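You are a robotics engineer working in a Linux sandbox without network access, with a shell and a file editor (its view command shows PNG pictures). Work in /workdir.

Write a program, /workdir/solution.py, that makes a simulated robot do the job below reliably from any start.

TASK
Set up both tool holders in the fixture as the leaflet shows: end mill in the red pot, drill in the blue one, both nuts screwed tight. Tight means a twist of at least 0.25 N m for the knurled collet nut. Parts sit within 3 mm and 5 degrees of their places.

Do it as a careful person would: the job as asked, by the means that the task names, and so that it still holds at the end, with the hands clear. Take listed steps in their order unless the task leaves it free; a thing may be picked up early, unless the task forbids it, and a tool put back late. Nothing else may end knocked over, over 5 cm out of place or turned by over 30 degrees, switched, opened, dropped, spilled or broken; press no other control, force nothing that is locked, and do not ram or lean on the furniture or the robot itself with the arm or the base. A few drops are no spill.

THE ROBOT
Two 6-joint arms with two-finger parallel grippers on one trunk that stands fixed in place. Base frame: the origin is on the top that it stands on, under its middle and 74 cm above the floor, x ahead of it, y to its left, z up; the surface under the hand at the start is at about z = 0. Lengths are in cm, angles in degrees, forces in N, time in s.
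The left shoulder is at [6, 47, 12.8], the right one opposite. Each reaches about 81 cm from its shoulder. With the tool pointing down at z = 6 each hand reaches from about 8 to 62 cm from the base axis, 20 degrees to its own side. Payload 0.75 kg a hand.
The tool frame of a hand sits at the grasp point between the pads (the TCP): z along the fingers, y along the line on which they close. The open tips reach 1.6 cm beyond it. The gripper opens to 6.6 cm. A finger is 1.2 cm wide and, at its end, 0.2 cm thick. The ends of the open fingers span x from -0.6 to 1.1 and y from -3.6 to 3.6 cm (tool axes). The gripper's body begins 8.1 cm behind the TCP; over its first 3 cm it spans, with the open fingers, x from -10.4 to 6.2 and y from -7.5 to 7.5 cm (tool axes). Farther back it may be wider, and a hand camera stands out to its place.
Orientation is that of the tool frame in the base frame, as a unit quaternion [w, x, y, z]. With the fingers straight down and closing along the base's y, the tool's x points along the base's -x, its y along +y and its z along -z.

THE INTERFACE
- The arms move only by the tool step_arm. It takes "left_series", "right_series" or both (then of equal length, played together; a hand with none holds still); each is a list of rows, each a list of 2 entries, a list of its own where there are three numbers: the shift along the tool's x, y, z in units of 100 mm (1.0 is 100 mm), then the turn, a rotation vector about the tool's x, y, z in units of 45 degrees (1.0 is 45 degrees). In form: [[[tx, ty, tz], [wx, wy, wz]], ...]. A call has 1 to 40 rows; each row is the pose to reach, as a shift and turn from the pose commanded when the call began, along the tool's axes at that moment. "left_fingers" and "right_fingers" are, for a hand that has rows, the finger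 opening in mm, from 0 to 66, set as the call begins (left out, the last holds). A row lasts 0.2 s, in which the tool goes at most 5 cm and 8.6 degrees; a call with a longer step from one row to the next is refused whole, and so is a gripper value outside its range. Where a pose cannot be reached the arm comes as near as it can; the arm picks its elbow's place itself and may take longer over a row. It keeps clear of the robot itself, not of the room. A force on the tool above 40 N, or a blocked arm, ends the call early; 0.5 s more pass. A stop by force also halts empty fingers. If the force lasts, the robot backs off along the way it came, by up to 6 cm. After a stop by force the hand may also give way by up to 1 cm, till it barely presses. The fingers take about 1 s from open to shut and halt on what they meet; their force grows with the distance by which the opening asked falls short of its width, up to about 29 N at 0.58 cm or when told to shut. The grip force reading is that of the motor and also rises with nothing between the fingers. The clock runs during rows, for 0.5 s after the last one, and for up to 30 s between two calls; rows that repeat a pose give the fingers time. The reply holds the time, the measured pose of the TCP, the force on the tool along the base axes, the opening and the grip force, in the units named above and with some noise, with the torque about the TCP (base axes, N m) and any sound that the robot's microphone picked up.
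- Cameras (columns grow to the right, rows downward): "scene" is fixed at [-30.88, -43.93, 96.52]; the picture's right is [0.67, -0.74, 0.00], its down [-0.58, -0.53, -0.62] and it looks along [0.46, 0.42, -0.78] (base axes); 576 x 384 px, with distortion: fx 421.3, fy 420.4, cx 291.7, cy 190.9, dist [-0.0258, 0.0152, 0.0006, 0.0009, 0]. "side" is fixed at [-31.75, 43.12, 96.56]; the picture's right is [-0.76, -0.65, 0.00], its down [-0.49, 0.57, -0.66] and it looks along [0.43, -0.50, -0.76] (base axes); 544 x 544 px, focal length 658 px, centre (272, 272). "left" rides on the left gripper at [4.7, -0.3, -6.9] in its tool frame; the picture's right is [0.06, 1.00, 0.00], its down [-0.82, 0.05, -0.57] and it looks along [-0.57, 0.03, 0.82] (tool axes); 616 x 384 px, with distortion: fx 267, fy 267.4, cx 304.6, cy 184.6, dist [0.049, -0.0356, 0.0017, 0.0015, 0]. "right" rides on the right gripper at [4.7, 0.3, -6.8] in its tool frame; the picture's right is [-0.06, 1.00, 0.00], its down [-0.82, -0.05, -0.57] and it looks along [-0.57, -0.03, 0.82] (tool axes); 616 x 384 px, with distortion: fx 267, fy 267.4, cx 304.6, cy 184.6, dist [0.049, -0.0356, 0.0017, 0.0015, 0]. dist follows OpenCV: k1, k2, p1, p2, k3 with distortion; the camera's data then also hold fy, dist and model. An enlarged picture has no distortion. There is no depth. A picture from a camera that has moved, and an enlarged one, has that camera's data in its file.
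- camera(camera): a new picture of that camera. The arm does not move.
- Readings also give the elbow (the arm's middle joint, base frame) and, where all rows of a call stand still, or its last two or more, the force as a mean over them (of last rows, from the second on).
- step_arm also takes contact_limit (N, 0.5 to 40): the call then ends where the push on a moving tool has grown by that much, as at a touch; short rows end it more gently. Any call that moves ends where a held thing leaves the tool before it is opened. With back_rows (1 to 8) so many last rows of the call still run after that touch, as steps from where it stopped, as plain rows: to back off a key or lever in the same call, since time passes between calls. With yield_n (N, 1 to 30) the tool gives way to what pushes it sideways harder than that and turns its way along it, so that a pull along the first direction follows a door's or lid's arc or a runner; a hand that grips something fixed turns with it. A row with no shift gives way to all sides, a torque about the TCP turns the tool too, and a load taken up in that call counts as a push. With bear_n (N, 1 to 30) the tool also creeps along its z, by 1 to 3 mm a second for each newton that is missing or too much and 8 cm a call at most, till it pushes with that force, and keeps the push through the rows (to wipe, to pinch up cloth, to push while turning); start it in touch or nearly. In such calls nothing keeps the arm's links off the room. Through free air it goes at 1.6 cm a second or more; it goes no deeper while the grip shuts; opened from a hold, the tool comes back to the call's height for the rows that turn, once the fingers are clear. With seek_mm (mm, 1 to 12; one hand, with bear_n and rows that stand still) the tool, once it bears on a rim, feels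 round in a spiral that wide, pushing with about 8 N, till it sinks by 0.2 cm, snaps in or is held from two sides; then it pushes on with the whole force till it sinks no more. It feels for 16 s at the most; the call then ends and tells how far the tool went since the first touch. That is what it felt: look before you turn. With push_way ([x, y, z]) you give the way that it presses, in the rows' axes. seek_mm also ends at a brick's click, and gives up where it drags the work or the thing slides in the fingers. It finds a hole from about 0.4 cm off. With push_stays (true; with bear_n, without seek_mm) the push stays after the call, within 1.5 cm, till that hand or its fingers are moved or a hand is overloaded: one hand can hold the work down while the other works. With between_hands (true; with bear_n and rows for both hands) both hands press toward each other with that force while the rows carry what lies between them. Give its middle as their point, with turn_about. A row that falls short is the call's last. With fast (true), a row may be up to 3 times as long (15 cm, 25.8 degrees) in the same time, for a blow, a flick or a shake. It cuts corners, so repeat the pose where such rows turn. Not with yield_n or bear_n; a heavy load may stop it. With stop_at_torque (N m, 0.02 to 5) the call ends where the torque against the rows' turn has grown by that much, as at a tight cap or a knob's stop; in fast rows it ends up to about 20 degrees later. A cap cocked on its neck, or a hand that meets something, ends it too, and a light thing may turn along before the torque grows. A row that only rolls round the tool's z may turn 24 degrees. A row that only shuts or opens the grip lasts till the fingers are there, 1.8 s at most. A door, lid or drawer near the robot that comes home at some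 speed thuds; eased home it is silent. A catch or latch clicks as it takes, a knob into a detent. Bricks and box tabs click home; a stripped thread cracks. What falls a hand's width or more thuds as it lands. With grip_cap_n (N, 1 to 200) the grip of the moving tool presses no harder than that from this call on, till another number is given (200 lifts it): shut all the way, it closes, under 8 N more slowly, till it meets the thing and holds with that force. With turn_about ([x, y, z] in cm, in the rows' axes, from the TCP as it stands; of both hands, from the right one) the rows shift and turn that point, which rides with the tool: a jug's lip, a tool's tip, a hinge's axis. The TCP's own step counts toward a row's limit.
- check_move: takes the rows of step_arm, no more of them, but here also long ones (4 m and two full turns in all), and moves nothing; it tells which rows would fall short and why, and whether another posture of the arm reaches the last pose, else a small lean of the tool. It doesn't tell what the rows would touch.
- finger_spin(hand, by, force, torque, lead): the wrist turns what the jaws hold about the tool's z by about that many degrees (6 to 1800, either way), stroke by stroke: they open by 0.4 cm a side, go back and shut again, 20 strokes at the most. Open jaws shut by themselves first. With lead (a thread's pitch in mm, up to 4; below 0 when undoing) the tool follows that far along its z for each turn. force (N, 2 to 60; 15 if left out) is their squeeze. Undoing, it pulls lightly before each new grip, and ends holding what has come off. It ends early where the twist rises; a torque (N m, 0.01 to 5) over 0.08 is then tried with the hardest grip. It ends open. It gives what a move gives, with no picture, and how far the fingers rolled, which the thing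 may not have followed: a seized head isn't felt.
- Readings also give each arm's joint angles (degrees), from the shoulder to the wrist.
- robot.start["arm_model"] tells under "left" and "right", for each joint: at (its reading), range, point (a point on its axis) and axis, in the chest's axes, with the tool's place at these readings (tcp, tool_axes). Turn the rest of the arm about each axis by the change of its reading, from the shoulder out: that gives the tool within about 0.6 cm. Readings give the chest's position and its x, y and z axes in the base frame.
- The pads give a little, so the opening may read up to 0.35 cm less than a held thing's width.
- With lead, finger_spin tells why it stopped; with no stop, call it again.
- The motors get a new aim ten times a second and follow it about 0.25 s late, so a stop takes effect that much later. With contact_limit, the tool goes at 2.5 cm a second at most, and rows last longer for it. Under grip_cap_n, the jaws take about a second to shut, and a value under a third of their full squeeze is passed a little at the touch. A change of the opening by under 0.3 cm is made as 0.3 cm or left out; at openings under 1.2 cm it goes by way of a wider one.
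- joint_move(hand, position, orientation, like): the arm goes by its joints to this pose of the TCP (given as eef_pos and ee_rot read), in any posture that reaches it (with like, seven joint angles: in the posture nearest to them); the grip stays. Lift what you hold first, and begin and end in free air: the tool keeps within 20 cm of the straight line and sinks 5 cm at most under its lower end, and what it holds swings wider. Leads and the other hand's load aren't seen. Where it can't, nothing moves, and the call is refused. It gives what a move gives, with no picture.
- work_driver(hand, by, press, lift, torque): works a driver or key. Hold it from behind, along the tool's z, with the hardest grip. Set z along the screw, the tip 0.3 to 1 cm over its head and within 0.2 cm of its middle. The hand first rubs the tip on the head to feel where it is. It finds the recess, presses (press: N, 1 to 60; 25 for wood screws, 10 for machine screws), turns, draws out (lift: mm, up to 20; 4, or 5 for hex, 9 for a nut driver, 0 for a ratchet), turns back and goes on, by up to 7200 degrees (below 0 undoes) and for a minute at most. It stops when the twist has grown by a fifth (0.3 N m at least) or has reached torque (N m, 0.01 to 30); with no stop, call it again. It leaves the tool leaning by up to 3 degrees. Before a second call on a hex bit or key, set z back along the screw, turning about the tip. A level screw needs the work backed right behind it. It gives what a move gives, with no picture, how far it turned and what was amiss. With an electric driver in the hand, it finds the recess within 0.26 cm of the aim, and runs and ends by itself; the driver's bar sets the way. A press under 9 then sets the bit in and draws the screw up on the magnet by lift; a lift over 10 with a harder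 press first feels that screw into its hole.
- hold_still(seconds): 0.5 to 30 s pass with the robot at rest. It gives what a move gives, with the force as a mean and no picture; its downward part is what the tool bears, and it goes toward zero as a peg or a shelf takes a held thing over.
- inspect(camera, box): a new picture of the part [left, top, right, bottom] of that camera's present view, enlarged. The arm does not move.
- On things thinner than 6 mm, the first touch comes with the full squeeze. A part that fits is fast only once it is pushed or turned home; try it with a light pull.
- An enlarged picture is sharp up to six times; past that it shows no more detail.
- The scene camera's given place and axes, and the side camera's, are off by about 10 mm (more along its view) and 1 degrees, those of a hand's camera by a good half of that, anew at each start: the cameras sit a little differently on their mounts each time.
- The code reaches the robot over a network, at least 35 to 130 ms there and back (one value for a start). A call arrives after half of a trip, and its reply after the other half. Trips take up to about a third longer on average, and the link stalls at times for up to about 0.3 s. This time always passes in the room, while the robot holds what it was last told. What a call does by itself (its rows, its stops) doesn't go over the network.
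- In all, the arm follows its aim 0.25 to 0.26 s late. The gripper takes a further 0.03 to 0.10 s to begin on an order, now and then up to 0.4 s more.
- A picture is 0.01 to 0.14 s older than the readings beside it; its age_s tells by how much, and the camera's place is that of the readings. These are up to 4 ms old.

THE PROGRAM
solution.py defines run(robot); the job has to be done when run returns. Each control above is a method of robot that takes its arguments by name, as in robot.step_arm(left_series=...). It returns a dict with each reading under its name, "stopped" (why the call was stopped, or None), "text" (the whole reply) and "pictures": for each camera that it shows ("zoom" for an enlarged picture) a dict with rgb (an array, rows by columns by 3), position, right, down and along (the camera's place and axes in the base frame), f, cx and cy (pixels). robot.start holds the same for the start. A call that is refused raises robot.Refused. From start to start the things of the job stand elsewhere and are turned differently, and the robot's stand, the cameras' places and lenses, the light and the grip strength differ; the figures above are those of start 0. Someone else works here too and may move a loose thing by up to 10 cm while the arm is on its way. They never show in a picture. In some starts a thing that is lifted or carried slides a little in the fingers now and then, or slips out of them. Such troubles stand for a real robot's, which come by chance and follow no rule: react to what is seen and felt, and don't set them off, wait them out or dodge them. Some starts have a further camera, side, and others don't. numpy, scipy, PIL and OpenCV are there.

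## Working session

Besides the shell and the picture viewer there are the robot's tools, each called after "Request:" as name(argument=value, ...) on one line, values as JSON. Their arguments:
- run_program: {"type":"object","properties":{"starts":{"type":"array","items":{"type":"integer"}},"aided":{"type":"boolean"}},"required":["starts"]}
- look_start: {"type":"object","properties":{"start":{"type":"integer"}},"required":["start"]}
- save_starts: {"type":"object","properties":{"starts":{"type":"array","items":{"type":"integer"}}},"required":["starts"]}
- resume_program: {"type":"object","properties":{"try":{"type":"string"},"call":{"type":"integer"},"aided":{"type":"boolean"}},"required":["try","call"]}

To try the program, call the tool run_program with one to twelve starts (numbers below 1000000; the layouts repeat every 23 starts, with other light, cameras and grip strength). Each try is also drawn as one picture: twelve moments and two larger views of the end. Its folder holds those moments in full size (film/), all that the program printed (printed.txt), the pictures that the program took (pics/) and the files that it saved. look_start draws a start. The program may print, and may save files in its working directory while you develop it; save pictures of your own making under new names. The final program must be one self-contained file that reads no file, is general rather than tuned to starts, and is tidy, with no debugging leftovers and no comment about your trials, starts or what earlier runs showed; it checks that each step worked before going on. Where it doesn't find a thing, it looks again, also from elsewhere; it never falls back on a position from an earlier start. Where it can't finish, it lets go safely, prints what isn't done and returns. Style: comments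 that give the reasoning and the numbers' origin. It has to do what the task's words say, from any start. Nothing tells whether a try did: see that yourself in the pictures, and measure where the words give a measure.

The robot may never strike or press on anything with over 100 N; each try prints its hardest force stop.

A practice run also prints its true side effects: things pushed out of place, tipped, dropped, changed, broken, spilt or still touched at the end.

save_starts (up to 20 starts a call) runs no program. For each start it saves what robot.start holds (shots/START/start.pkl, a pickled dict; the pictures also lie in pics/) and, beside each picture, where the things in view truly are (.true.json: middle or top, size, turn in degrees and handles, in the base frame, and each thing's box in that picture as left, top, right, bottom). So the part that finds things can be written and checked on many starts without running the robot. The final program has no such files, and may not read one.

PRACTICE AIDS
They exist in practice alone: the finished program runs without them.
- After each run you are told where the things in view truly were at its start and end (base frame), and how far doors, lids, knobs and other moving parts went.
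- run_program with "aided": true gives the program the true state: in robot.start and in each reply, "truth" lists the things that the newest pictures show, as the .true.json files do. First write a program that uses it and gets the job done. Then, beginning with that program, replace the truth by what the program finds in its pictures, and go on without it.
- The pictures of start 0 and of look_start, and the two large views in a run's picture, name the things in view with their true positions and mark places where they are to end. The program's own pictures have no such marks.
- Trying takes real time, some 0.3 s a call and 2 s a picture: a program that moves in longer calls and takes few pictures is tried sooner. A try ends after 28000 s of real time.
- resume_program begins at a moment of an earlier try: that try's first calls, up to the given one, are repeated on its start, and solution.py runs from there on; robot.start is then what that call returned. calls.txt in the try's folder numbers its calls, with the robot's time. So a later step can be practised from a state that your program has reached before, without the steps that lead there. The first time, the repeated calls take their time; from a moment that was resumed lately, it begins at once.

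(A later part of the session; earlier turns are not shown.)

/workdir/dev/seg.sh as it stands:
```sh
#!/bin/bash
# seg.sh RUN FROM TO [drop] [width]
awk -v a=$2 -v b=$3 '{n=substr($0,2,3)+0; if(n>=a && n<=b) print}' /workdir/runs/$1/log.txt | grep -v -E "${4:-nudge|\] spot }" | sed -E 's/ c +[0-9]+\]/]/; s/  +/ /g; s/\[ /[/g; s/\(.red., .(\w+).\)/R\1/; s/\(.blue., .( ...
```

```bash
cd /workdir; bash dev/seg.sh 036_start79 167 180 "nudge|\] spot " 190; echo; bash dev/seg.sh 036_start79 262 308 "nudge|\] spot |\] look|\] go" 170;  echo; bash dev/seg.sh 036_start78 46 60 "nudge|\] spot " 170
```

```text
[167 391.3] look 50 right tcp [25.23 -6.02 25.13] q [55. 19. 64. 23. 98. -17.] anch True (0.76, 200, 0.01)
[167 391.3] inspect Bcollet True [-0.06 -0.03 12.71] tilt 1.2 yaw 1 (0.47, 309, 0.03) ag 0.11 TRUE foot 12.6 off 0.3 tilt 0 yaw 42 fix [18.3, -3.6] 14.0
[167 391.3] CHECKPOINT red_cutter call 167
[167 391.3] choose Rcutter True right (3.5, 1.2, 0.8) open 3.2 foot [0.35 0. 4.3 ] slant 0.0 side 0.0
[167 391.3] PRINT EXPERIMENT belief off by -0.6
[168 396.2] go r v 20.0 tcp [23.18 -22.06 11.51] err [-0.17 0.13 0.01] dq [0.47 0.19 -0.23 -0.11 0.32 0.63] F [1. 1. 4.] M -0.02
[169 396.2] look 51 right tcp [23.2 -22.05 11.51] q [57. -6. 119. -4. 68. -1.] anch True (0.82, 68, 0.09)
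[169 396.2] confirm True [23.33 -22.31 0.19] tilt 0.1 (0.87, 126, 0.02) TRUE d [-0.04 -0.49 0.56] tilt 0
[170 398.7] go r v 7 tcp [23.39 -22.13 4.69] err [-0.12 -0.12 -0. ] dq [-0.04 -0.29 0.38 0.2 -0.12 -0.3 ] F [1. 2. 5.] M -0.07
[171 399.7] settle 0.03 miss [-0. 0. 0.08] n 1
[172 400.9] fingers [0] -> 1.08 32.9 z 4.36
[173 402.9] go r v 8 tcp [23.45 -22.16 8.29] err [-0.07 -0.11 -0.07] dq [-0.02 -0.16 0.34 0.02 -0.17 -0.01] F [-0. -0. -9.] M 0.01
[174 402.9] look 52 right tcp [23.46 -22.15 8.26] q [56. -3. 122. -4. 61. -2.] anch False (0.81, 21, 0.18)
[174 402.9] measure foot [0.51 0.02 3.74] slant 2.4 side -0.0 | [23.19 -22.57 4.52] tilt 2.1 alike 1* w 1.08 TRUE d [0.02 -0.46 0.13] tilt 0
[175 407.5] go r v 15 tcp [32.69 -32.98 7.77] err [0.02 0.04 -0.37] dq [-0.12 0.54 0.08 0.18 -0.48 0.25] F [1. 2. 4.] M -0.15
[176 407.5] look 53 right tcp [32.7 -33. 7.74] q [43. 4. 119. -28. 70. -50.] anch False (0.0, 0, 0.0)
[176 407.5] measure foot [0.5 0.02 3.73] slant 2.3 side -0.0 | [33.27 -34.94 4.57] tilt 27.2 alike 2* w 1.08 TRUE d [0.17 -0.38 0.34] tilt 25
[177 412.6] go r v 6 tcp [32.2 -31.06 2.13] err [0.07 0.01 0.63] dq [0.08 -0.86 -0.27 -0.07 0.94 -0.43] F [-7. -5. 8.] M -0.12
[178 414.1] go r v 2 tcp [32.23 -30.96 2.01] err [0.03 0.1 0.03] dq [0.11 -0.02 -0.08 -0.03 -0.06 0.15] F [1. 1. 10.] M -0.22
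[178 414.1] lower 0.15 short 0.03 tcp [32.23 -30.96 2.01] F [0.8, 1.2, 9.5]
[179 415.5] go r v 2 tcp [32.22 -30.89 1.84] err [-0. 0.07 -0.01] dq [0.12 -0.01 0.04 -0.09 -0.14 -0.09] F [1. 2. 8.] M -0.2
[179 415.5] lower 0.15 short -0.01 tcp [32.22 -30.89 1.84] F [1.2, 2.4, 8.4]
[180 416.9] go r v 2 tcp [32.22 -30.82 1.66] err [-0. 0.07 -0.03] dq [0.09 0.13 -0.11 0.03 0.03 -0.1 ] F [1. 2. 8.] M -0.09
[180 416.9] lower 0.15 short -0.03 tcp [32.22 -30.82 1.66] F [0.8, 1.6, 7.9]

[262 562.3] go r v 15 tcp [22.3 -1.87 23.9 ] err [-0.29 0. 0.21] dq [0.35 -0.28 0.05 -0.07 0.09 0.1 ] F [-6. -16. -9.] M -0.02
[263 562.3] measure foot [-0.52 -0.04 3.85] slant -15.5 side 0.5 | [22.47 -1.33 20.03] tilt 16.0 alike 2* w 0.68 TRUE d [0.36 0.32 -0.87] tilt 1
[264 562.3] measure foot [-0.52 -0.04 3.85] slant -15.5 side 0.5 | [22.46 -1.3 20.05] tilt 16.1 alike 2 w 0.68 TRUE d [0.37 0.29 -0.89] tilt 1
[265 562.3] measure foot [-0.52 -0.04 3.85] slant -15.5 side 0.5 | [22.46 -1.29 20.06] tilt 16.1 alike 2 w 0.68 TRUE d [0.37 0.28 -0.9 ] tilt 1
[266 562.3] measure foot [-0.52 -0.04 3.84] slant -15.5 side 0.5 | [22.46 -1.29 20.06] tilt 16.1 alike 2 w 0.68 TRUE d [0.37 0.28 -0.9 ] tilt 1
[268 566.4] settle 0.10 miss [0.02 0.09 -0.67] n 2
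[269 569.1] go r v 3 tcp [22.37 -2.93 20.9 ] err [0.08 -0.15 0.55] dq [-0.34 -0.59 -0.12 0.42 0.18 -0.32] F [4. 12. 9.] M -0.01
[269 569.1] lower 4.23 short 0.55 tcp [22.37 -2.93 20.9 ] F [4.4, 12.5, 9.3]
[270 569.1] measure foot [-0.52 -0.04 3.85] slant -15.5 side 0.5 | [22.5 -2.44 17.01] tilt 15.3 alike 2 w 0.68 TRUE d [0.28 0.28 -0.86] tilt 1
[271 569.1] measure foot [-0.52 -0.05 3.85] slant -15.5 side 0.5 | [22.51 -2.44 17.01] tilt 15.3 alike 2 w 0.68 TRUE d [0.28 0.28 -0.87] tilt 1
[272 569.1] measure foot [-0.52 -0.05 3.85] slant -15.5 side 0.5 | [22.51 -2.43 17.01] tilt 15.3 alike 2 w 0.68 TRUE d [0.27 0.28 -0.87] tilt 1
[273 569.1] measure foot [-0.52 -0.05 3.85] slant -15.5 side 0.5 | [22.52 -2.43 17.01] tilt 15.3 alike 2 w 0.68 TRUE d [0.27 0.28 -0.87] tilt 1
[277 574.2] settle 0.04 miss [-0.04 0.01 -0.05] n 4
[278 576.6] go r v 2 tcp [22.33 -2.75 20.83] err [-0.03 0.04 2.28] dq [-0.04 -2.19 -0.89 0.21 0.01 -0.11] F [4. 10. 23.] M -0.03
[278 576.6] lower 2.36 short 2.28 tcp [22.33 -2.75 20.83] F [4.2, 9.9, 22.9]
[278 576.6] PRINT the drill did not go in
[279 577.4] fingers [0] -> 0.68 33.0 z 20.83
[280 579.6] go r v 5 tcp [22.32 -2.64 23.69] err [-0. 0.11 -0.14] dq [0.04 0.4 -0.36 0.03 0.19 0.21] F [-5. -15. -9.] M 0.0
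[281 579.6] measure foot [-0.59 -0.06 3.78] slant -16.0 side 0.6 | [22.54 -1.86 19.93] tilt 19.2 alike 1* w 0.68 TRUE d [0.31 0.26 -0.9 ] tilt 1
[282 584.3] go r v 15 tcp [22.97 -2.34 21.6 ] err [0.06 0.02 0. ] dq [-0. 0.29 -0.49 -0.11 0.38 0.09] F [-8. -15. -8.] M -0.05
[283 584.3] measure foot [-0.66 -0.07 3.8 ] slant -16.6 side 0.6 | [22.61 -2.26 17.73] tilt 0.7 alike 2* w 0.68 TRUE d [0.33 -0.17 -0.93] tilt 19
[283 584.3] settle 0.16 miss [-0.16 0.02 0.07] n 0
[284 587.8] go r v 3 tcp [23.01 -2.32 20.65] err [-0. 0.02 0.31] dq [0.06 -0.36 -0.04 -0.1 -0.17 0.35] F [8. 15. 7.] M 0.0
[284 587.8] lower 1.23 short 0.31 tcp [23.01 -2.32 20.65] F [7.6, 15.4, 6.9]
[285 587.8] measure foot [-0.66 -0.05 3.81] slant -16.6 side 0.5 | [22.65 -2.25 16.79] tilt 0.9 alike 2 w 0.68 TRUE d [0.42 -0.15 -0.99] tilt 19
[287 590.0] settle 0.05 miss [0.04 -0.03 -0.02] n 2
[288 592.4] go r v 2 tcp [22.74 -2.48 20.59] err [-0.02 -0.2 2.05] dq [-0.18 -2.07 -0.6 0.22 0.43 -0.17] F [3. 4. 11.] M -0.01
[288 592.4] lower 2.11 short 2.05 tcp [22.74 -2.48 20.59] F [2.8, 4.4, 11.4]
[288 592.4] PRINT the drill did not go in
[289 593.2] fingers [0] -> 0.68 32.6 z 20.59
[290 595.2] go r v 5 tcp [22.88 -2.42 23.44] err [0.14 0.07 -0.15] dq [-0.04 0.23 -0.12 -0.17 -0.14 -0.04] F [-7. -14. -7.] M -0.04
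[291 595.2] measure foot [-0.71 -0.06 3.79] slant -17.2 side 0.6 | [22.61 -2.21 19.6 ] tilt 2.8 alike 1* w 0.68 TRUE d [0.33 -0.14 -0.9 ] tilt 21
[292 597.5] go r v 15 tcp [22.83 -2.36 21.48] err [-0.05 -0.01 -0.15] dq [0.09 0.02 0.24 -0.11 -0.11 0.16] F [-1. -2. 2.] M -0.02
[293 597.5] measure foot [-0.7 -0.06 3.79] slant -17.0 side 0.6 | [22.44 -2.3 17.63] tilt 0.3 alike 2* w 0.68 TRUE d [0.34 -0.22 -0.93] tilt 22
[293 597.5] settle 0.05 miss [0. 0.05 0.17] n 0
[294 601.2] go r v 3 tcp [22.93 -2.38 20.57] err [0.05 0.01 0.24] dq [-0.07 -0.33 0.07 0.04 -0.27 0.13] F [8. 15. 5.] M 0.07
[294 601.2] lower 1.13 short 0.24 tcp [22.93 -2.38 20.57] F [8.3, 15.4, 5.1]
[295 601.2] measure foot [-0.7 -0.05 3.8 ] slant -17.0 side 0.6 | [22.51 -2.28 16.72] tilt 0.2 alike 2 w 0.68 TRUE d [0.39 -0.21 -0.92] tilt 22
[296 602.5] settle 0.01 miss [0. -0. -0.02] n 1
[297 604.9] go r v 2 tcp [22.63 -2.62 20.04] err [-0.25 -0.13 1.51] dq [0.07 -1.73 -0.1 0.29 0.18 -0.32] F [1. 7. 6.] M 0.05
[297 604.9] lower 2.04 short 1.51 tcp [22.63 -2.62 20.04] F [1.0, 6.7, 6.3]
[297 604.9] PRINT the drill did not go in
[298 605.7] fingers [0] -> 0.68 33.2 z 20.02
[299 607.7] go r v 5 tcp [22.76 -2.5 23.01] err [0.15 0.11 -0.01] dq [-0.03 0.26 -0.44 -0.18 -0.01 -0.08] F [-8. -14. -8.] M -0.03
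[300 607.7] measure foot [-0.78 -0.06 3.78] slant -17.7 side 0.6 | [22.48 -2.29 19.16] tilt 2.2 alike 1* w 0.68 TRUE d [0.32 -0.19 -0.96] tilt 24
[301 610.0] go r v 15 tcp [22.88 -2.27 21.85] err [0.04 0.07 0.22] dq [0.07 -0.05 -0.39 -0.19 0.03 0.09] F [-2. -6. -1.] M -0.01
[302 610.0] measure foot [-0.78 -0.05 3.79] slant -17.7 side 0.6 | [22.53 -2.17 18. ] tilt 0.3 alike 2* w 0.68 TRUE d [0.29 -0.21 -0.9 ] tilt 24
[302 610.0] settle 0.11 miss [-0.08 -0.07 0. ] n 0
[303 613.7] go r v 3 tcp [22.94 -2.35 20.49] err [0.04 -0.05 0.14] dq [-0.06 -0.04 -0.21 -0.01 0.26 0.21] F [7. 16. 5.] M 0.03
[303 613.7] lower 1.50 short 0.14 tcp [22.94 -2.35 20.49] F [7.2, 15.7, 5.2]
[304 613.7] measure foot [-0.78 -0.05 3.79] slant -17.7 side 0.6 | [22.57 -2.27 16.62] tilt 0.2 alike 2 w 0.68 TRUE d [0.34 -0.22 -0.92] tilt 24
[305 614.9] settle 0.06 miss [-0. 0.06 0.07] n 1
[306 617.1] go r v 2 tcp [22.6 -2.07 19.05] err [-0.33 0.24 0.5 ] dq [0.28 -0.44 -0.17 0.5 -0.22 -0.09] F [4. 16. 7.] M 0.02
[306 617.1] lower 1.85 short 0.50 tcp [22.6 -2.07 19.05] F [4.3, 16.1, 6.7]
[307 618.9] go r v 3 tcp [22.33 -1.96 18.15] err [-0.26 0.12 0.5 ] dq [0.14 -0.5 -0.07 0.53 -0.04 -0.08] F [4. 18. 7.] M 0.03
[307 618.9] lower 1.40 short 0.50 tcp [22.33 -1.96 18.15] F [4.2, 17.5, 6.7]
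[308 618.9] measure foot [-0.83 -0.06 3.74] slant -18.1 side 0.6 | [22.01 -1.75 14.3 ] tilt 1.9 alike 1* w 0.68 TRUE d [0.32 -0.22 -0.9 ] tilt 31
[308 618.9] PRINT EXPERIMENT went in; out again

[46 176.3] go l v 20 tcp [-12.22 24.54 22.98] err [0.04 0.05 0.17] dq [-0.05 -0.5 0.11 0.05 -0.21 -0.1 ] F [0. -1. -4.] M -0.12
[47 176.3] look 18 left tcp [-12.34 24.55 22.96] q [-135. 7. 88. 10. 118. -29.] anch True (0.84, 89, 0.08)
[48 180.2] go l v 20 tcp [-20.39 19.64 16.3 ] err [0.07 -0. -0.02] dq [0. -0.21 0.36 0.11 -0.29 0.1 ] F [9. 6. -1.] M 0.04
[49 180.2] look 19 left tcp [-20.46 19.62 16.28] q [-142. 28. 71. 17. 117. -82.] anch True (0.66, 221, 0.11)
[49 180.2] find Bholder [-4.48 20.13 1.89] [1.23 22.74 0.39] tilt 76.5
[49 180.2] choose Bholder True left (8.2, 4.6, 1.0) open 6.6 foot [5.62 0. 6.88] slant 40.0 side 0.0
[50 187.4] go l v 20.0 tcp [-10.4 17.4 8.37] err [0.02 -0.07 0.18] dq [0.16 -0.13 -0.24 -0.09 0.23 0.03] F [-7. -9. -2.] M 0.06
[51 187.4] look 20 left tcp [-10.51 17.49 8.32] q [-128. 22. 95. 16. 95. 21.] anch False (0.38, 13, 0.06)
[51 187.4] confirm True [1.28 22.77 0.28] tilt 76.0 (0.7, 292, 0.04) TRUE d [0.11 -0.06 0.06] tilt 77
[52 190.1] go l v 7 tcp [-6.54 19.17 2.67] err [0.09 0.03 -0.04] dq [-0.03 -0.06 0.26 0.22 -0.16 -0.1 ] F [-2. -2. 4.] M 0.12
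[52 190.1] settle 0.05 miss [0.01 0.01 -0.12] n 0
[53 191.8] fingers [0] -> 4.55 33.2 z 2.55
[54 193.6] go l v 8 tcp [-6.48 19.25 5.46] err [-0. 0.04 -0.08] dq [0.1 0.11 -0.01 -0.24 -0.01 0.17] F [0. 0. -12.] M -0.1
[55 193.6] look 21 left tcp [-6.6 19.3 5.41] q [-126. 19. 106. 17. 86. 22.] anch False (0.0, 0, 0.0)
[55 193.6] measure foot [5.7 0.01 6.8 ] slant 40.6 side 0.2 | [1.23 22.91 3.31] tilt 76.9 alike 1* w 4.55 TRUE d [0.17 -0.05 0.13] tilt 77
[55 193.6] PRINT no clear way for the left arm
[56 202.5] fingers [0] -> 4.55 32.9 z 5.71
[57 202.5] look 22 left tcp [-6.71 19.19 5.64] q [-126. 19. 106. 17. 87. 22.] anch False (0.0, 0, 0.0)
[57 202.5] measure foot [5.7 0.01 6.8 ] slant 40.6 side 0.1 | [1.1 22.79 3.48] tilt 76.5 alike 2* w 4.55 TRUE d [0.18 -0.05 0.11] tilt 77
[58 216.7] go l v 15 tcp [12.79 -8.06 19.18] err [-0.08 0.25 -0.89] dq [-0.14 0.44 0.47 0.41 0.52 -0.52] F [-0. 2. -2.] M -0.02
[59 216.7] look 23 left tcp [12.72 -8.08 19.19] q [-83. 15. 86. -2. 40. -0.] anch False (1.0, 5, 0.09)
[59 216.7] measure foot [5.7 0.01 6.8 ] slant 40.6 side 0.1 | [12.74 -7.95 10.32] tilt 1.4 alike 2 w 4.55 TRUE d [0.05 -0.09 0.23] tilt 1
[60 219.1] go l v 5 tcp [13.02 -8.48 20.23] err [0.15 -0.17 0.16] dq [0.19 0.13 -0.31 -0.28 -0.26 0.15] F [-0. -3. -10.] M 0.02
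```

```bash
cd /workdir; wc -l src/*; cat src/60_hands*
```

```text
    19 src/00_head.py
    74 src/10_geom.py
   231 src/20_solids.py
   125 src/25_shapes.py
   350 src/30_vision.py
   378 src/40_arm.py
   455 src/50_bench.py
   390 src/60_hands.py
   334 src/70_job.py
  2356 total
# ---------------------------------------------------------------------------------------------
# Taking parts up, carrying them and putting them down.
# ---------------------------------------------------------------------------------------------

# A way to hold a part: the height on it, its width there, how far the fingertips go past that
# point, how much less it is liked than the best way, where across the pads it lies, and whether
# they close on its ends. The pads' middle is 0.35 cm beside the wrist's axis.
# A holder is held by its flange, at its centre of mass: elsewhere its weight turns it in the pads.
Hold = namedtuple('Hold', 'height width depth cost aside endwise', defaults=[0.35, False])
HOLDS, SPARE_HOLDS = {}, {}  # The spare ones only serve to move a part into the open.
for colour, shank in (('red', 1.2), ('blue', 0.8)):
    HOLDS[colour, 'holder'] = [Hold(8.2, 4.6, 1.0, 0), Hold(8.2, 4.6, 0.6, 1)]
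    SPARE_HOLDS[colour, 'holder'] = [
        Hold(7.5, 4.6, 0.6, 2), Hold(8.9, 4.6, 0.6, 3), Hold(5.95, 2.95, 1.2, 5), Hold(6.1, 3.0, 0.7, 6),
        Hold(10.3, 3.2, 0.8, 7), Hold(11.9, 3.2, 0.7, 10), Hold(5.5, 2.8, 0.7, 11)]
    HOLDS[colour, 'collet'] = [Hold(2.75, 2.53, 0.5, 0)]
    SPARE_HOLDS[colour, 'collet'] = [Hold(1.0, 2.4, 0.5, 3), Hold(1.7, 3.4, 0.4, 6, endwise=True)]
    HOLDS[colour, 'cutter'] = [Hold(3.5, shank, 0.8, 0), Hold(3.5, shank, 0.1, 1)]
    SPARE_HOLDS[colour, 'cutter'] = [Hold(height, shank, 0.15, 4) for height in (1.0, 5.5, 7.2)]
    HOLDS[colour, 'nut'] = [Hold(1.4, 4.12, 0.9, 0)]
    SPARE_HOLDS[colour, 'nut'] = [Hold(0.7, 4.12, 0.7, 3), Hold(1.2, 2.4, 0.2, 6, endwise=True)]
MASSES = {'holder': 0.45, 'collet': 0.05, 'cutter': 0.05, 'nut': 0.1}  # kg, from steel's density
HOVER = 7.0  # From this far off, the fingertips clear every part by 3 cm and the camera sees it.

# The way in, as heights of a part's foot over the table: clear of all that is in the pot, just
# over its own hole, well into that hole, and where it is let go; and how exactly it is lined up.
Way = namedtuple('Way', 'over near entered home tolerance')
WAYS_IN = {'holder': Way(11.2, 11.2, 7.0, 2.9, 0.25), 'collet': Way(16.2, 15.4, 13.4, 12.7, 0.1),
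           'cutter': Way(17.8, 16.5, 14.7, 13.8, 0.07), 'nut': Way(21.0, 15.5, 14.5, 14.5, 0.05)}

Grasp = namedtuple('Grasp', 'arm hold grip opening')


def pad(hold):
    """The point in the tool's frame where the pads meet the part."""
    return np.array([hold.aside, 0, 1.6 - hold.depth])


def grip_for(hold, slant, turn=0.0):
    """A part's pose in the tool's frame. At slant 0 the fingers come from its top end, at 90
    degrees from the side; turn is about its own axis."""
    return (pose(pad(hold)) @ spin(Y, slant - np.pi) @ spin(X, hold.endwise * np.pi / 2)
            @ spin(Z, turn) @ pose(-hold.height * Z))


class Hands(Bench):
    """grasp says how the part in the hand was taken, sits is its pose in the camera's frame and
    alike the pictures that this was read from. failures counts what has gone wrong with the
    present part, and misses how often since it was taken. done lists the parts that were seen
    to be in place, and tight the nuts that were felt to be so."""

    def __init__(self, robot):
        super().__init__(robot)
        self.grasp, self.sits, self.alike = None, None, []
        self.failures, self.misses, self.done, self.tight = 0, 0, [], []

    def over_pot(self, name, z):
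        """The pose of a part on its pot's axis, with its lower end at the height z."""
        return self.things['fixture'].T @ pose((POT_X[name[0]], 0, z))

    # -- planning -----------------------------------------------------------------------------

    def posture(self, arm, name, hold, grip, spare):
        """Joints that hold a part upright over its pot, from which it can go straight down into
        it or up by spare, with their cost. The part may face any way. None and inf for none."""
        top, bottom = WAYS_IN[name[1]].over, WAYS_IN[name[1]].home
        tools = self.over_pot(name, 0) @ spin(Z, np.arange(0, 360, 5) * DEG) @ inverse(grip)
        beyond, high, near, low = (arm.solve(pose(z * Z) @ tools)
                                   for z in (top + spare, top, bottom + 0.7, bottom))
        swing = np.abs(high - low).max(1)
        good = np.flatnonzero(np.isfinite(beyond + near).all(1) & (swing < 40 * DEG))
        if not len(good):
            return None, np.inf
        gaps = arm.clearance(near[good], self.obstacles(name), hold.width + 1.0)
        # Bent wrists and elbows are the more exact, and roll joints should not be near their ends.
        cost = (0.5 * np.abs(high[good][:, [3, 5]]).sum(1) + 2 * swing[good] - 2 * np.minimum(gaps, 1.5)
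                - 2 * np.minimum(high[good][:, [2, 4]], 1).sum(1) + np.where(gaps < 0.5, np.inf, 7))
        return (high[good[cost.argmin()]], cost.min()) if np.isfinite(cost.min()) else (None, np.inf)

    def grasps(self, arm, name, T, holds, slants):
        """The clear ways to pinch a part at T, best first. slants gives each slant's cost."""
        part, others = Thing(KINDS[name].solid, T), self.obstacles(name)
        turn, slant = grid(np.arange(0, 360, 6) * DEG, list(slants)).T
        options = []
        for hold in holds:
            grips = grip_for(hold, slant, turn)
            tools = T @ inverse(grips)
            # Steep fingers are safest, and those that close level lift nothing as they shut.
            cost = (hold.cost + np.tile(list(slants.values()), 60) + np.abs(arm.solve(tools)[:, 5]) / 3
                    + angle_between(tools[:, :3, 2], -Z) / (25 * DEG) + np.abs(tools[:, 2, 1]) * 4)
            for spare, extra in ((2.0, 0), (1.2, 0.6), (0.6, 1.5)):
                options += [(cost[k] + extra, min(hold.width + spare, WIDE_OPEN), hold, grips[k])
                            for k in np.flatnonzero((tools[:, 2, 2] < -0.5) & np.isfinite(cost))]
        options.sort(key=lambda option: option[0])
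        for first in range(0, len(options), 600):
            batch, found = options[first:first + 600], []
            for opening, hold in {option[1:3] for option in batch}:
                costs, grips = map(np.array, zip(*[(o[0], o[3]) for o in batch if o[1:3] == (opening, hold)]))
                low, near, high = (arm.solve(T @ inverse(grips) @ pose(-back * Z))
                                   for back in (0, 0.8, HOVER))
                room = arm.clearance(near, others, opening)
                clear = (room > 0.2) & (np.abs(high - low).max(1) < 40 * DEG)
                # Round a thin part, the fingertips may go right down to the table.
                floor = min(0.15 * (hold.width - 1), 0.4)
                for qs, things, gape, least in ((low, others, opening, 0.1), (high, others, opening, 1.2),
                                                (low, [part], hold.width + 0.3, 0.1)):
                    if clear.any():
                        gaps = arm.gaps(qs[clear], things, gape)
                        clear[clear] = (gaps[0] > floor) & (gaps[1:].min(0) > least)
                costs += 4 * np.maximum(1 - room, 0)
                found += [(costs[k], Grasp(arm, hold, grips[k], opening)) for k in np.flatnonzero(clear)]
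            yield from (grasp for _, grasp in sorted(found, key=lambda item: item[0])[:20])

    def lift_path(self, grasp, name, T):
        """Joint waypoints that raise a part from T till it is 1.5 cm clear of everything, or None.
        Near the wall lamp or the ends of its reach, the arm may have to tilt the hand as it rises
        or draw it back; but what is deep in a hole has to come straight up."""
        arm, others, tool = grasp.arm, self.obstacles(name), T @ inverse(grasp.grip)
        point = place(tool, pad(grasp.hold))
        sideways = np.cross(Z, unit(point - arm.shoulder[:3, 3]))
        for tilt, way in ((0, Z), (15, Z), (-15, Z), (0, unit(Z - tool[:3, 2]))):
            rises = np.outer(np.arange(16), way)
            skin = place(pose(rises) @ T, KINDS[name].solid.skin)
            gaps = np.min([thing.gap(skin).min(1) for thing in others], 0)
            rises = rises[1:max(4, 1 + np.argmax(np.r_[gaps[:-1] > 1.5, True]))]
            turns = spin(sideways, tilt * DEG * np.linspace(0, 1, len(rises)))
            qs = arm.solve(pose(rises) @ about(point, turns) @ tool)
            if np.isfinite(qs).all() and np.abs(np.diff(qs, axis=0)).max() < 12 * DEG:
                clear = arm.clearance(qs, others, grasp.hold.width) > np.minimum(0.1 * rises[:, 2], 1)
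                if clear.all() and (way is Z or gaps.min() > -0.4):
                    return qs
            if gaps[1] < -0.4:
                break
        return None

    def choose(self, name, direct):
        """The best grasp of the nearer arm that has one, or None.

        The part keeps its slant in the hand, so with direct the hand must be able to take on that
        slant at the pot."""
        # After a failure, chance has a say, so that the same grasp is not tried over and over.
        T, holds = self.things[name].T, [hold._replace(cost=hold.cost + self.failures * RNG.random())
                                         for hold in HOLDS[name] + ([] if direct else SPARE_HOLDS[name])]
        for arm in sorted((self.left, self.right), key=lambda arm: -arm.sign * T[1, 3]):
            slants = {}
            # Slanted by over 30 degrees toward its own side, the camera would look past the pot.
            span = (-170, 181) if not direct else (-70, 71) if name[1] == 'holder' else (-70, 31)
            for slant in np.arange(*span, 10) * DEG:
                # Along a holder, a finger could sink into one of its slots.
                if name[1] != 'holder' or abs(wrap(slant, np.pi)) > 35 * DEG:
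                    # A part that is taken from its lower end cannot be turned over in the same go.
                    cost = self.slant_cost(arm, name, slant) if direct else 8 * (abs(slant) > 145 * DEG)
                    slants[slant] = cost + self.failures * RNG.random()
            for grasp in self.grasps(arm, name, T, holds, slants):
                if self.lift_path(grasp, name, T) is not None:
                    return grasp
        return None

    def slant_cost(self, arm, name, slant):
        """How awkward a slant is at the pot. Near -33 degrees the camera sees a part end on."""
        hold = HOLDS[name][0]
        # The part may slide in the grip, so 1.5 cm of reach is kept in hand.
        cost = self.posture(arm, name, hold, grip_for(hold, slant), 1.5)[1] / 2 + abs(slant) / (25 * DEG)
        return cost + 3 * max(0, 1 - abs(slant + 33 * DEG) / (30 * DEG)) + (slant > 0 and name[1] == 'holder')

    # -- taking up ----------------------------------------------------------------------------

    def confirm(self, view, name):
        """Sharpen a part's pose from a near view. False if it is no longer there."""
        thing, others = self.things[name], self.known(name)
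        view.expect([TABLE] + others)
        upright = thing.T[2, 2] > 0.9999
        spread = np.diag([0.25, 0.25] + ([0.03, 0.002, 0.002, 0.2] if upright else [0.08, 0.03, 0.03, 0.04]))
        guess, score = polish(thing.solid, thing.T @ turns_of(thing.solid), [view], spread)
        fit = Fit(thing.solid, guess, [view], others, spread)
        there = fit.support > 0.4 and score > 0.2 and np.linalg.norm(fit.T[:3, 3] - thing.T[:3, 3]) < 1.0
        if there:
            thing.T = fit.T if upright else self.at_rest(name, fit.T)
        return there

    def take(self, grasp, name):
        """Go to just above a part, look once more, go down, shut the fingers and lift."""
        arm, hold, thing = self.use(grasp.arm), grasp.hold, self.things[name]
        self.grasp, before, tool = grasp, thing.T, thing.T @ inverse(grasp.grip)
        self.travel(arm, arm.solve(tool @ pose(-HOVER * Z)), opening=grasp.opening)
        self.views.clear()
        if not self.confirm(self.look(arm), name):
            raise Stuck(f'the {describe(name)} is no longer where it was')
        self.views.clear()
        # The hand follows the part's axis, but not its turn about that axis, which does not matter.
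        tool = pose(thing.T[:3, 3]) @ aligning(before[:3, 2], thing.T[:3, 2]) @ pose(-before[:3, 3]) @ tool
        near = tool @ pose(-(HOVER - 1) * Z)
        self.move(arm, np.vstack([arm.line(near), arm.line(tool @ pose(-0.2 * Z), near)]), 7, free=False)
        if arm.settle(pad(hold), place(tool, pad(hold)), 0.15) > 0.3:
            raise Stuck(f'the fingers did not get down to the {describe(name)}')
        # A cutter on the table is too thin to go by the calibration, so the fingertips touch down.
        if name[1] == 'cutter' and arm.altitude < 0.6:
            self.touch_down(arm, arm.altitude + 0.4)
            thing.T = pose(min(arm.altitude, 0.3) * Z) @ thing.T
        self.grip(grasp, name)
        path = self.lift_path(self.grasp, name, arm.tool @ self.held[name])
        self.move(arm, self.lift_path(grasp, name, before) if path is None else path, 8, free=False)
        self.measure(arm, name)

    def grip(self, grasp, name):
        """Shut the fingers on the part between them."""
        arm, hold, thing = grasp.arm, grasp.hold, self.things[name]
        arm.fingers(0)
        # The pads give by up to 0.35 cm, and across its slots a flange is 0.3 cm narrower.
        if not max(hold.width - 0.75, 0.3) < arm.opening < max(hold.width, 2 * thing.solid.high[1]) + 0.25:
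            raise Stuck(f'the fingers missed the {describe(name)}')
        # The pads centre the part and square it to themselves.
        grip = inverse(arm.tool) @ thing.T
        square = unit(grip[:3, 2] * (Y if hold.endwise else X + Z))
        grip = about(pad(hold), aligning(grip[:3, 2], square)) @ grip
        grip[1, 3] -= place(grip, hold.height * Z)[1]
        self.held[name], self.grasp, self.alike, self.misses = grip, grasp._replace(grip=grip), [], 0
        arm.carry(MASSES[name[1]])

    # -- in the hand --------------------------------------------------------------------------

    def measure(self, arm, name):
        """See how the part sits in the fingers. One picture can mislead, as steel mirrors what is
        round it; so the first two that show the part alike are read together, and that reading
        stands till a picture shows that it has shifted."""
        if arm.opening < 0.5 * self.grasp.hold.width:
            self.let_go(arm)
            raise Stuck(f'the {describe(name)} slipped out of the fingers')
        view, thing = self.look(arm), self.things[name]
        thing.T = view.tool @ self.held[name]
        view.expect([TABLE] + self.known(name))
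        if not (self.alike and view.repeats(self.alike[-1], thing)):
            self.alike, self.grasp = [], self.grasp._replace(grip=self.held[name])
        if len(self.alike) < 2:
            self.alike.append(view)
            self.sits = inverse(view.T) @ self.pose_in_hand(name, [one.as_if(view) for one in self.alike])
        thing.T, self.held[name] = view.T @ self.sits, arm.mount @ self.sits
        return view

    def pose_in_hand(self, name, views):
        """A part can only slide and swing between the pads, and mostly does neither; so the
        farther a pose is from the one before, the better it has to fit."""
        solid, others, tool = KINDS[name].solid, self.known(name), views[-1].tool
        grip, hinge = self.grasp.grip, pad(self.grasp.hold)
        height = place(inverse(grip), hinge)[2]
        slides = np.linspace(-2.5, 2.5, 51)
        slides = slides[np.abs(height - slides - solid.middle[2]) < solid.middle[2] + 0.3]
        swings = np.arange(-90, 91, 3) * DEG
        across, along, swing = grid(np.linspace(-0.4, 0.4, 5), np.r_[0, slides], swings).T
        shifts = pose(np.outer(along, Z) + np.outer(across, np.cross(grip[1, :3], Z)))
        poses = tool @ about(hinge, spin(Y, swing)) @ grip @ shifts
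        doubt = across ** 2 * (2.5 if name[1] == 'cutter' else 1) + 0.05 * np.abs(along) + 0.2 * np.abs(swing)
        scores, guesses = 2 * rate(solid, poses, views, 6) / len(views) - doubt, [(tool @ grip, -0.1)]
        for _ in range(4):
            k = scores.argmax()
            guesses.append((poses[k], doubt[k]))
            scores[(np.abs(swing - swing[k]) < 4 * DEG) & (np.abs(along - along[k]) < 0.15)] = -np.inf
        play = np.array([0.1, 0.03, 0.1, 0.005, 1.5 * DEG, 0.005])
        fits = [Fit(solid, T, views, others, freedom(solid, T, tool @ pose(hinge), play), (4, 3, 2, 2))
                for T, _ in guesses]
        return likeliest(solid, fits, views, [doubt for _, doubt in guesses]).T

    def let_go(self, arm):
        """Open a little first, so that a round part comes to rest between the fingers."""
        self.held.clear()
        self.views.clear()
        arm.fingers(arm.opening + 0.35)
        arm.fingers(min(self.grasp.hold.width + 1.0, WIDE_OPEN))
        arm.carry(0.0)

    def line_up(self, arm, name, z, tolerance, aside=(0, 0, 0)):
        """By sight, bring the held part upright over its pot, its foot no lower than z."""
        for _ in range(4):
            # Part and fingers may hide the fixture; one look from aside then has to do. A holder,
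            # with 1 cm of play, does not need even that.
            if not self.measure(arm, name).anchored and name[1] != 'holder' and not self.misses:
                raise Unanchored('the fixture is not to be seen where it was')
            T = self.things[name].T
            foot = self.over_pot(name, max(z, T[2, 3]))[:3, 3] + aside
            if np.linalg.norm(T[:3, 3] - foot) < 0.5 and angle_between(T[:3, 2], Z) < 1.5 * DEG:
                break
            path = arm.line(pose(foot) @ aligning(T[:3, 2], Z) @ pose(-T[:3, 3]) @ arm.tool)
            if np.isfinite(path).all():
                self.move(arm, path, 5, free=False)
        if arm.settle(self.held[name][:3, 3], foot, tolerance, 0.05) > 2 * tolerance + 0.05:
            raise Stuck(f'the {describe(name)} cannot be lined up')

    def lower(self, arm, by, speed=5):
        """Go straight down (up, for less than 0). Returns how far short of that the hand stops."""
        goal = pose(-by * Z) @ arm.tool
        self.move(arm, arm.line(goal), speed, free=False)
        return arm.tool[2, 3] - goal[2, 3]

    def touch_down(self, arm, most):
        """Go down till the hand bears on the table. Near its own foot the arm presses with 40 N a
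        centimetre, so the steps are short. In free air, friction reads as 7 N at most."""
        for _ in range(int(np.ceil(most / 0.15))):
            if arm.borne < 10:
                self.lower(arm, 0.15, 2)

    def withdraw(self, arm):
        """Back off along the fingers, or more steeply if that keeps the arm farther from things."""
        options = []
        for rise in (0, 0.5, 1.5, 10):
            path = arm.line(pose(HOVER * unit(rise * Z - arm.tool[:3, 2])) @ arm.tool)
            reached = np.isfinite(path[:, 0])
            if reached.any():
                crowding = (np.maximum(1.5 - arm.gaps(path[reached], self.known()), 0) ** 2).mean(1).sum()
                options.append((crowding + 0.1 * len(options) - reached.mean(), path[reached]))
        if options:
            self.move(arm, min(options, key=lambda option: option[0])[1], 10, free=False)

    def put_down(self, arm, name):
        """Set the held part on a free piece of table, if possible where it is easily taken up again.

        A collet or a nut stands there if it is in line with the hand; all else is laid down."""
        solid, grip, others = KINDS[name].solid, self.held[name], self.obstacles()
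        slant = np.pi / 2 if self.grasp.hold.endwise else np.arctan2(-grip[0, 2], -grip[2, 2])
        # Tilted by over 40 degrees, the hand's body would touch the table.
        squat = name[1] in ('collet', 'nut')
        if squat and not 42 * DEG < abs(slant) < 145 * DEG:
            level, regrip = spin(Y, np.pi - wrap(slant, np.pi)) @ grip, grip
        else:
            # A long part lets the hand stay steeper, as it swings flat when its end touches down.
            tilt = (40 if squat else 25) * DEG
            swung = np.copysign(np.clip(abs(slant), np.pi / 2 - tilt, np.pi / 2 + tilt), slant)
            grip = about(pad(self.grasp.hold), spin(Y, swung - slant)) @ grip
            level = spin(Y, np.pi - swung + np.copysign(np.pi / 2, swung)) @ grip
            regrip = grip_for(HOLDS[name][-1], -60 * DEG, -heading(level[2, :3]))
        level[:3, 3] -= place(level, solid.middle)
        level[2, 3] += sunk(solid, level)
        spots = some(TABLE_TOP[(np.abs(TABLE_TOP - (20, 20 * arm.sign)) < (24, 22)).all(1)], 2500)
        poses = pose(np.insert(spots, 2, 0, axis=1)) @ spin(Z, RNG.uniform(0, 2 * np.pi, len(spots))) @ level
        axis = place(poses, np.outer(np.linspace(0, solid.high[2], 5), Z))
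        room = np.min([thing.gap(axis).min(1) for thing in others], 0) - solid.high[1]
        for grips in ([grip, regrip], [grip]):
            tools = poses[:, None] @ inverse(np.array(grips))
            # Raised by 3 cm or more, the hand should have that much room all round.
            stops = [pose(HOVER * Z) @ tools, tools @ pose(-HOVER * Z), pose(3 * Z) @ tools, tools]
            qs = arm.solve(np.stack(stops, 1))
            cost = effort(arm.q, qs[:, 0, 0]) - np.minimum(room, 6)
            for k in np.argsort(cost):
                if room[k] > 2 and np.isfinite(qs[k]).all() and (
                        arm.gaps(qs[k, :3].reshape(-1, 6), others, WIDE_OPEN)[1:] > 2.5).all():
                    self.travel(arm, qs[k, 0, 0], 15)
                    self.measure(arm, name)
                    return self.set_down(arm, name, poses[k])
        raise Stuck(f'there is no room to put the {describe(name)} down')

    def set_down(self, arm, name, T):
        """Lower the held part till it lies as in T. If it has swung in the fingers, the end that
        touches the table first stays there while the hand goes on along an arc."""
        thing, point = self.things[name], place(arm.tool, pad(self.grasp.hold))
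        skin = place(thing.T, thing.solid.skin)
        lowest = skin[skin[:, 2].argmin()]
        lever = point - lowest
        height = max(place(T, self.grasp.hold.height * Z)[2], point[2] - arm.altitude)
        heights = np.linspace(max(lever[2], height), height, 6)
        run = np.sqrt(np.maximum(lever @ lever - heights ** 2, 0)) - np.linalg.norm(lever[:2])
        shifts = np.outer(np.maximum(run, 0), unit(lever * (1, 1, 0))) + np.outer(heights - point[2], Z)
        tools = pose(shifts) @ arm.tool
        with suppress(Stuck):
            self.move(arm, np.vstack([arm.line(tools[0]), arm.solve(tools)]), 6, free=False, contact_limit=30)
            self.touch_down(arm, 0.4)
        # After a stop near the table, the part is down sooner than it seemed.
        if arm.tool[2, 3] > tools[0, 2, 3] + 2.5:
            raise Stuck(f'the {describe(name)} cannot be put down there')
        thing.T = pose(shifts[-1] * (1, 1, 0)) @ T
        self.let_go(arm)
        self.withdraw(arm)

    def fetch(self, name):
        """Take a part so that it can be put in its place. If need be, it is first moved into the
        open, or the loose parts round it are moved away."""
        for _ in range(6):
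            grasp = self.choose(name, True)
            if grasp is not None:
                return self.take(grasp, name)
            apart = {other: np.linalg.norm(thing.middle - self.things[name].middle)
                     for other, thing in self.things.items() if other in HOLDS and other not in self.done}
            for other in sorted(apart, key=apart.get):
                grasp = self.choose(other, False) if apart[other] < 11 else None
                if grasp is not None:
                    break
            else:
                break
            self.take(grasp, other)
            self.put_down(grasp.arm, other)
            self.find(other)
        raise Stuck(f'the fingers cannot get at the {describe(name)}')
```

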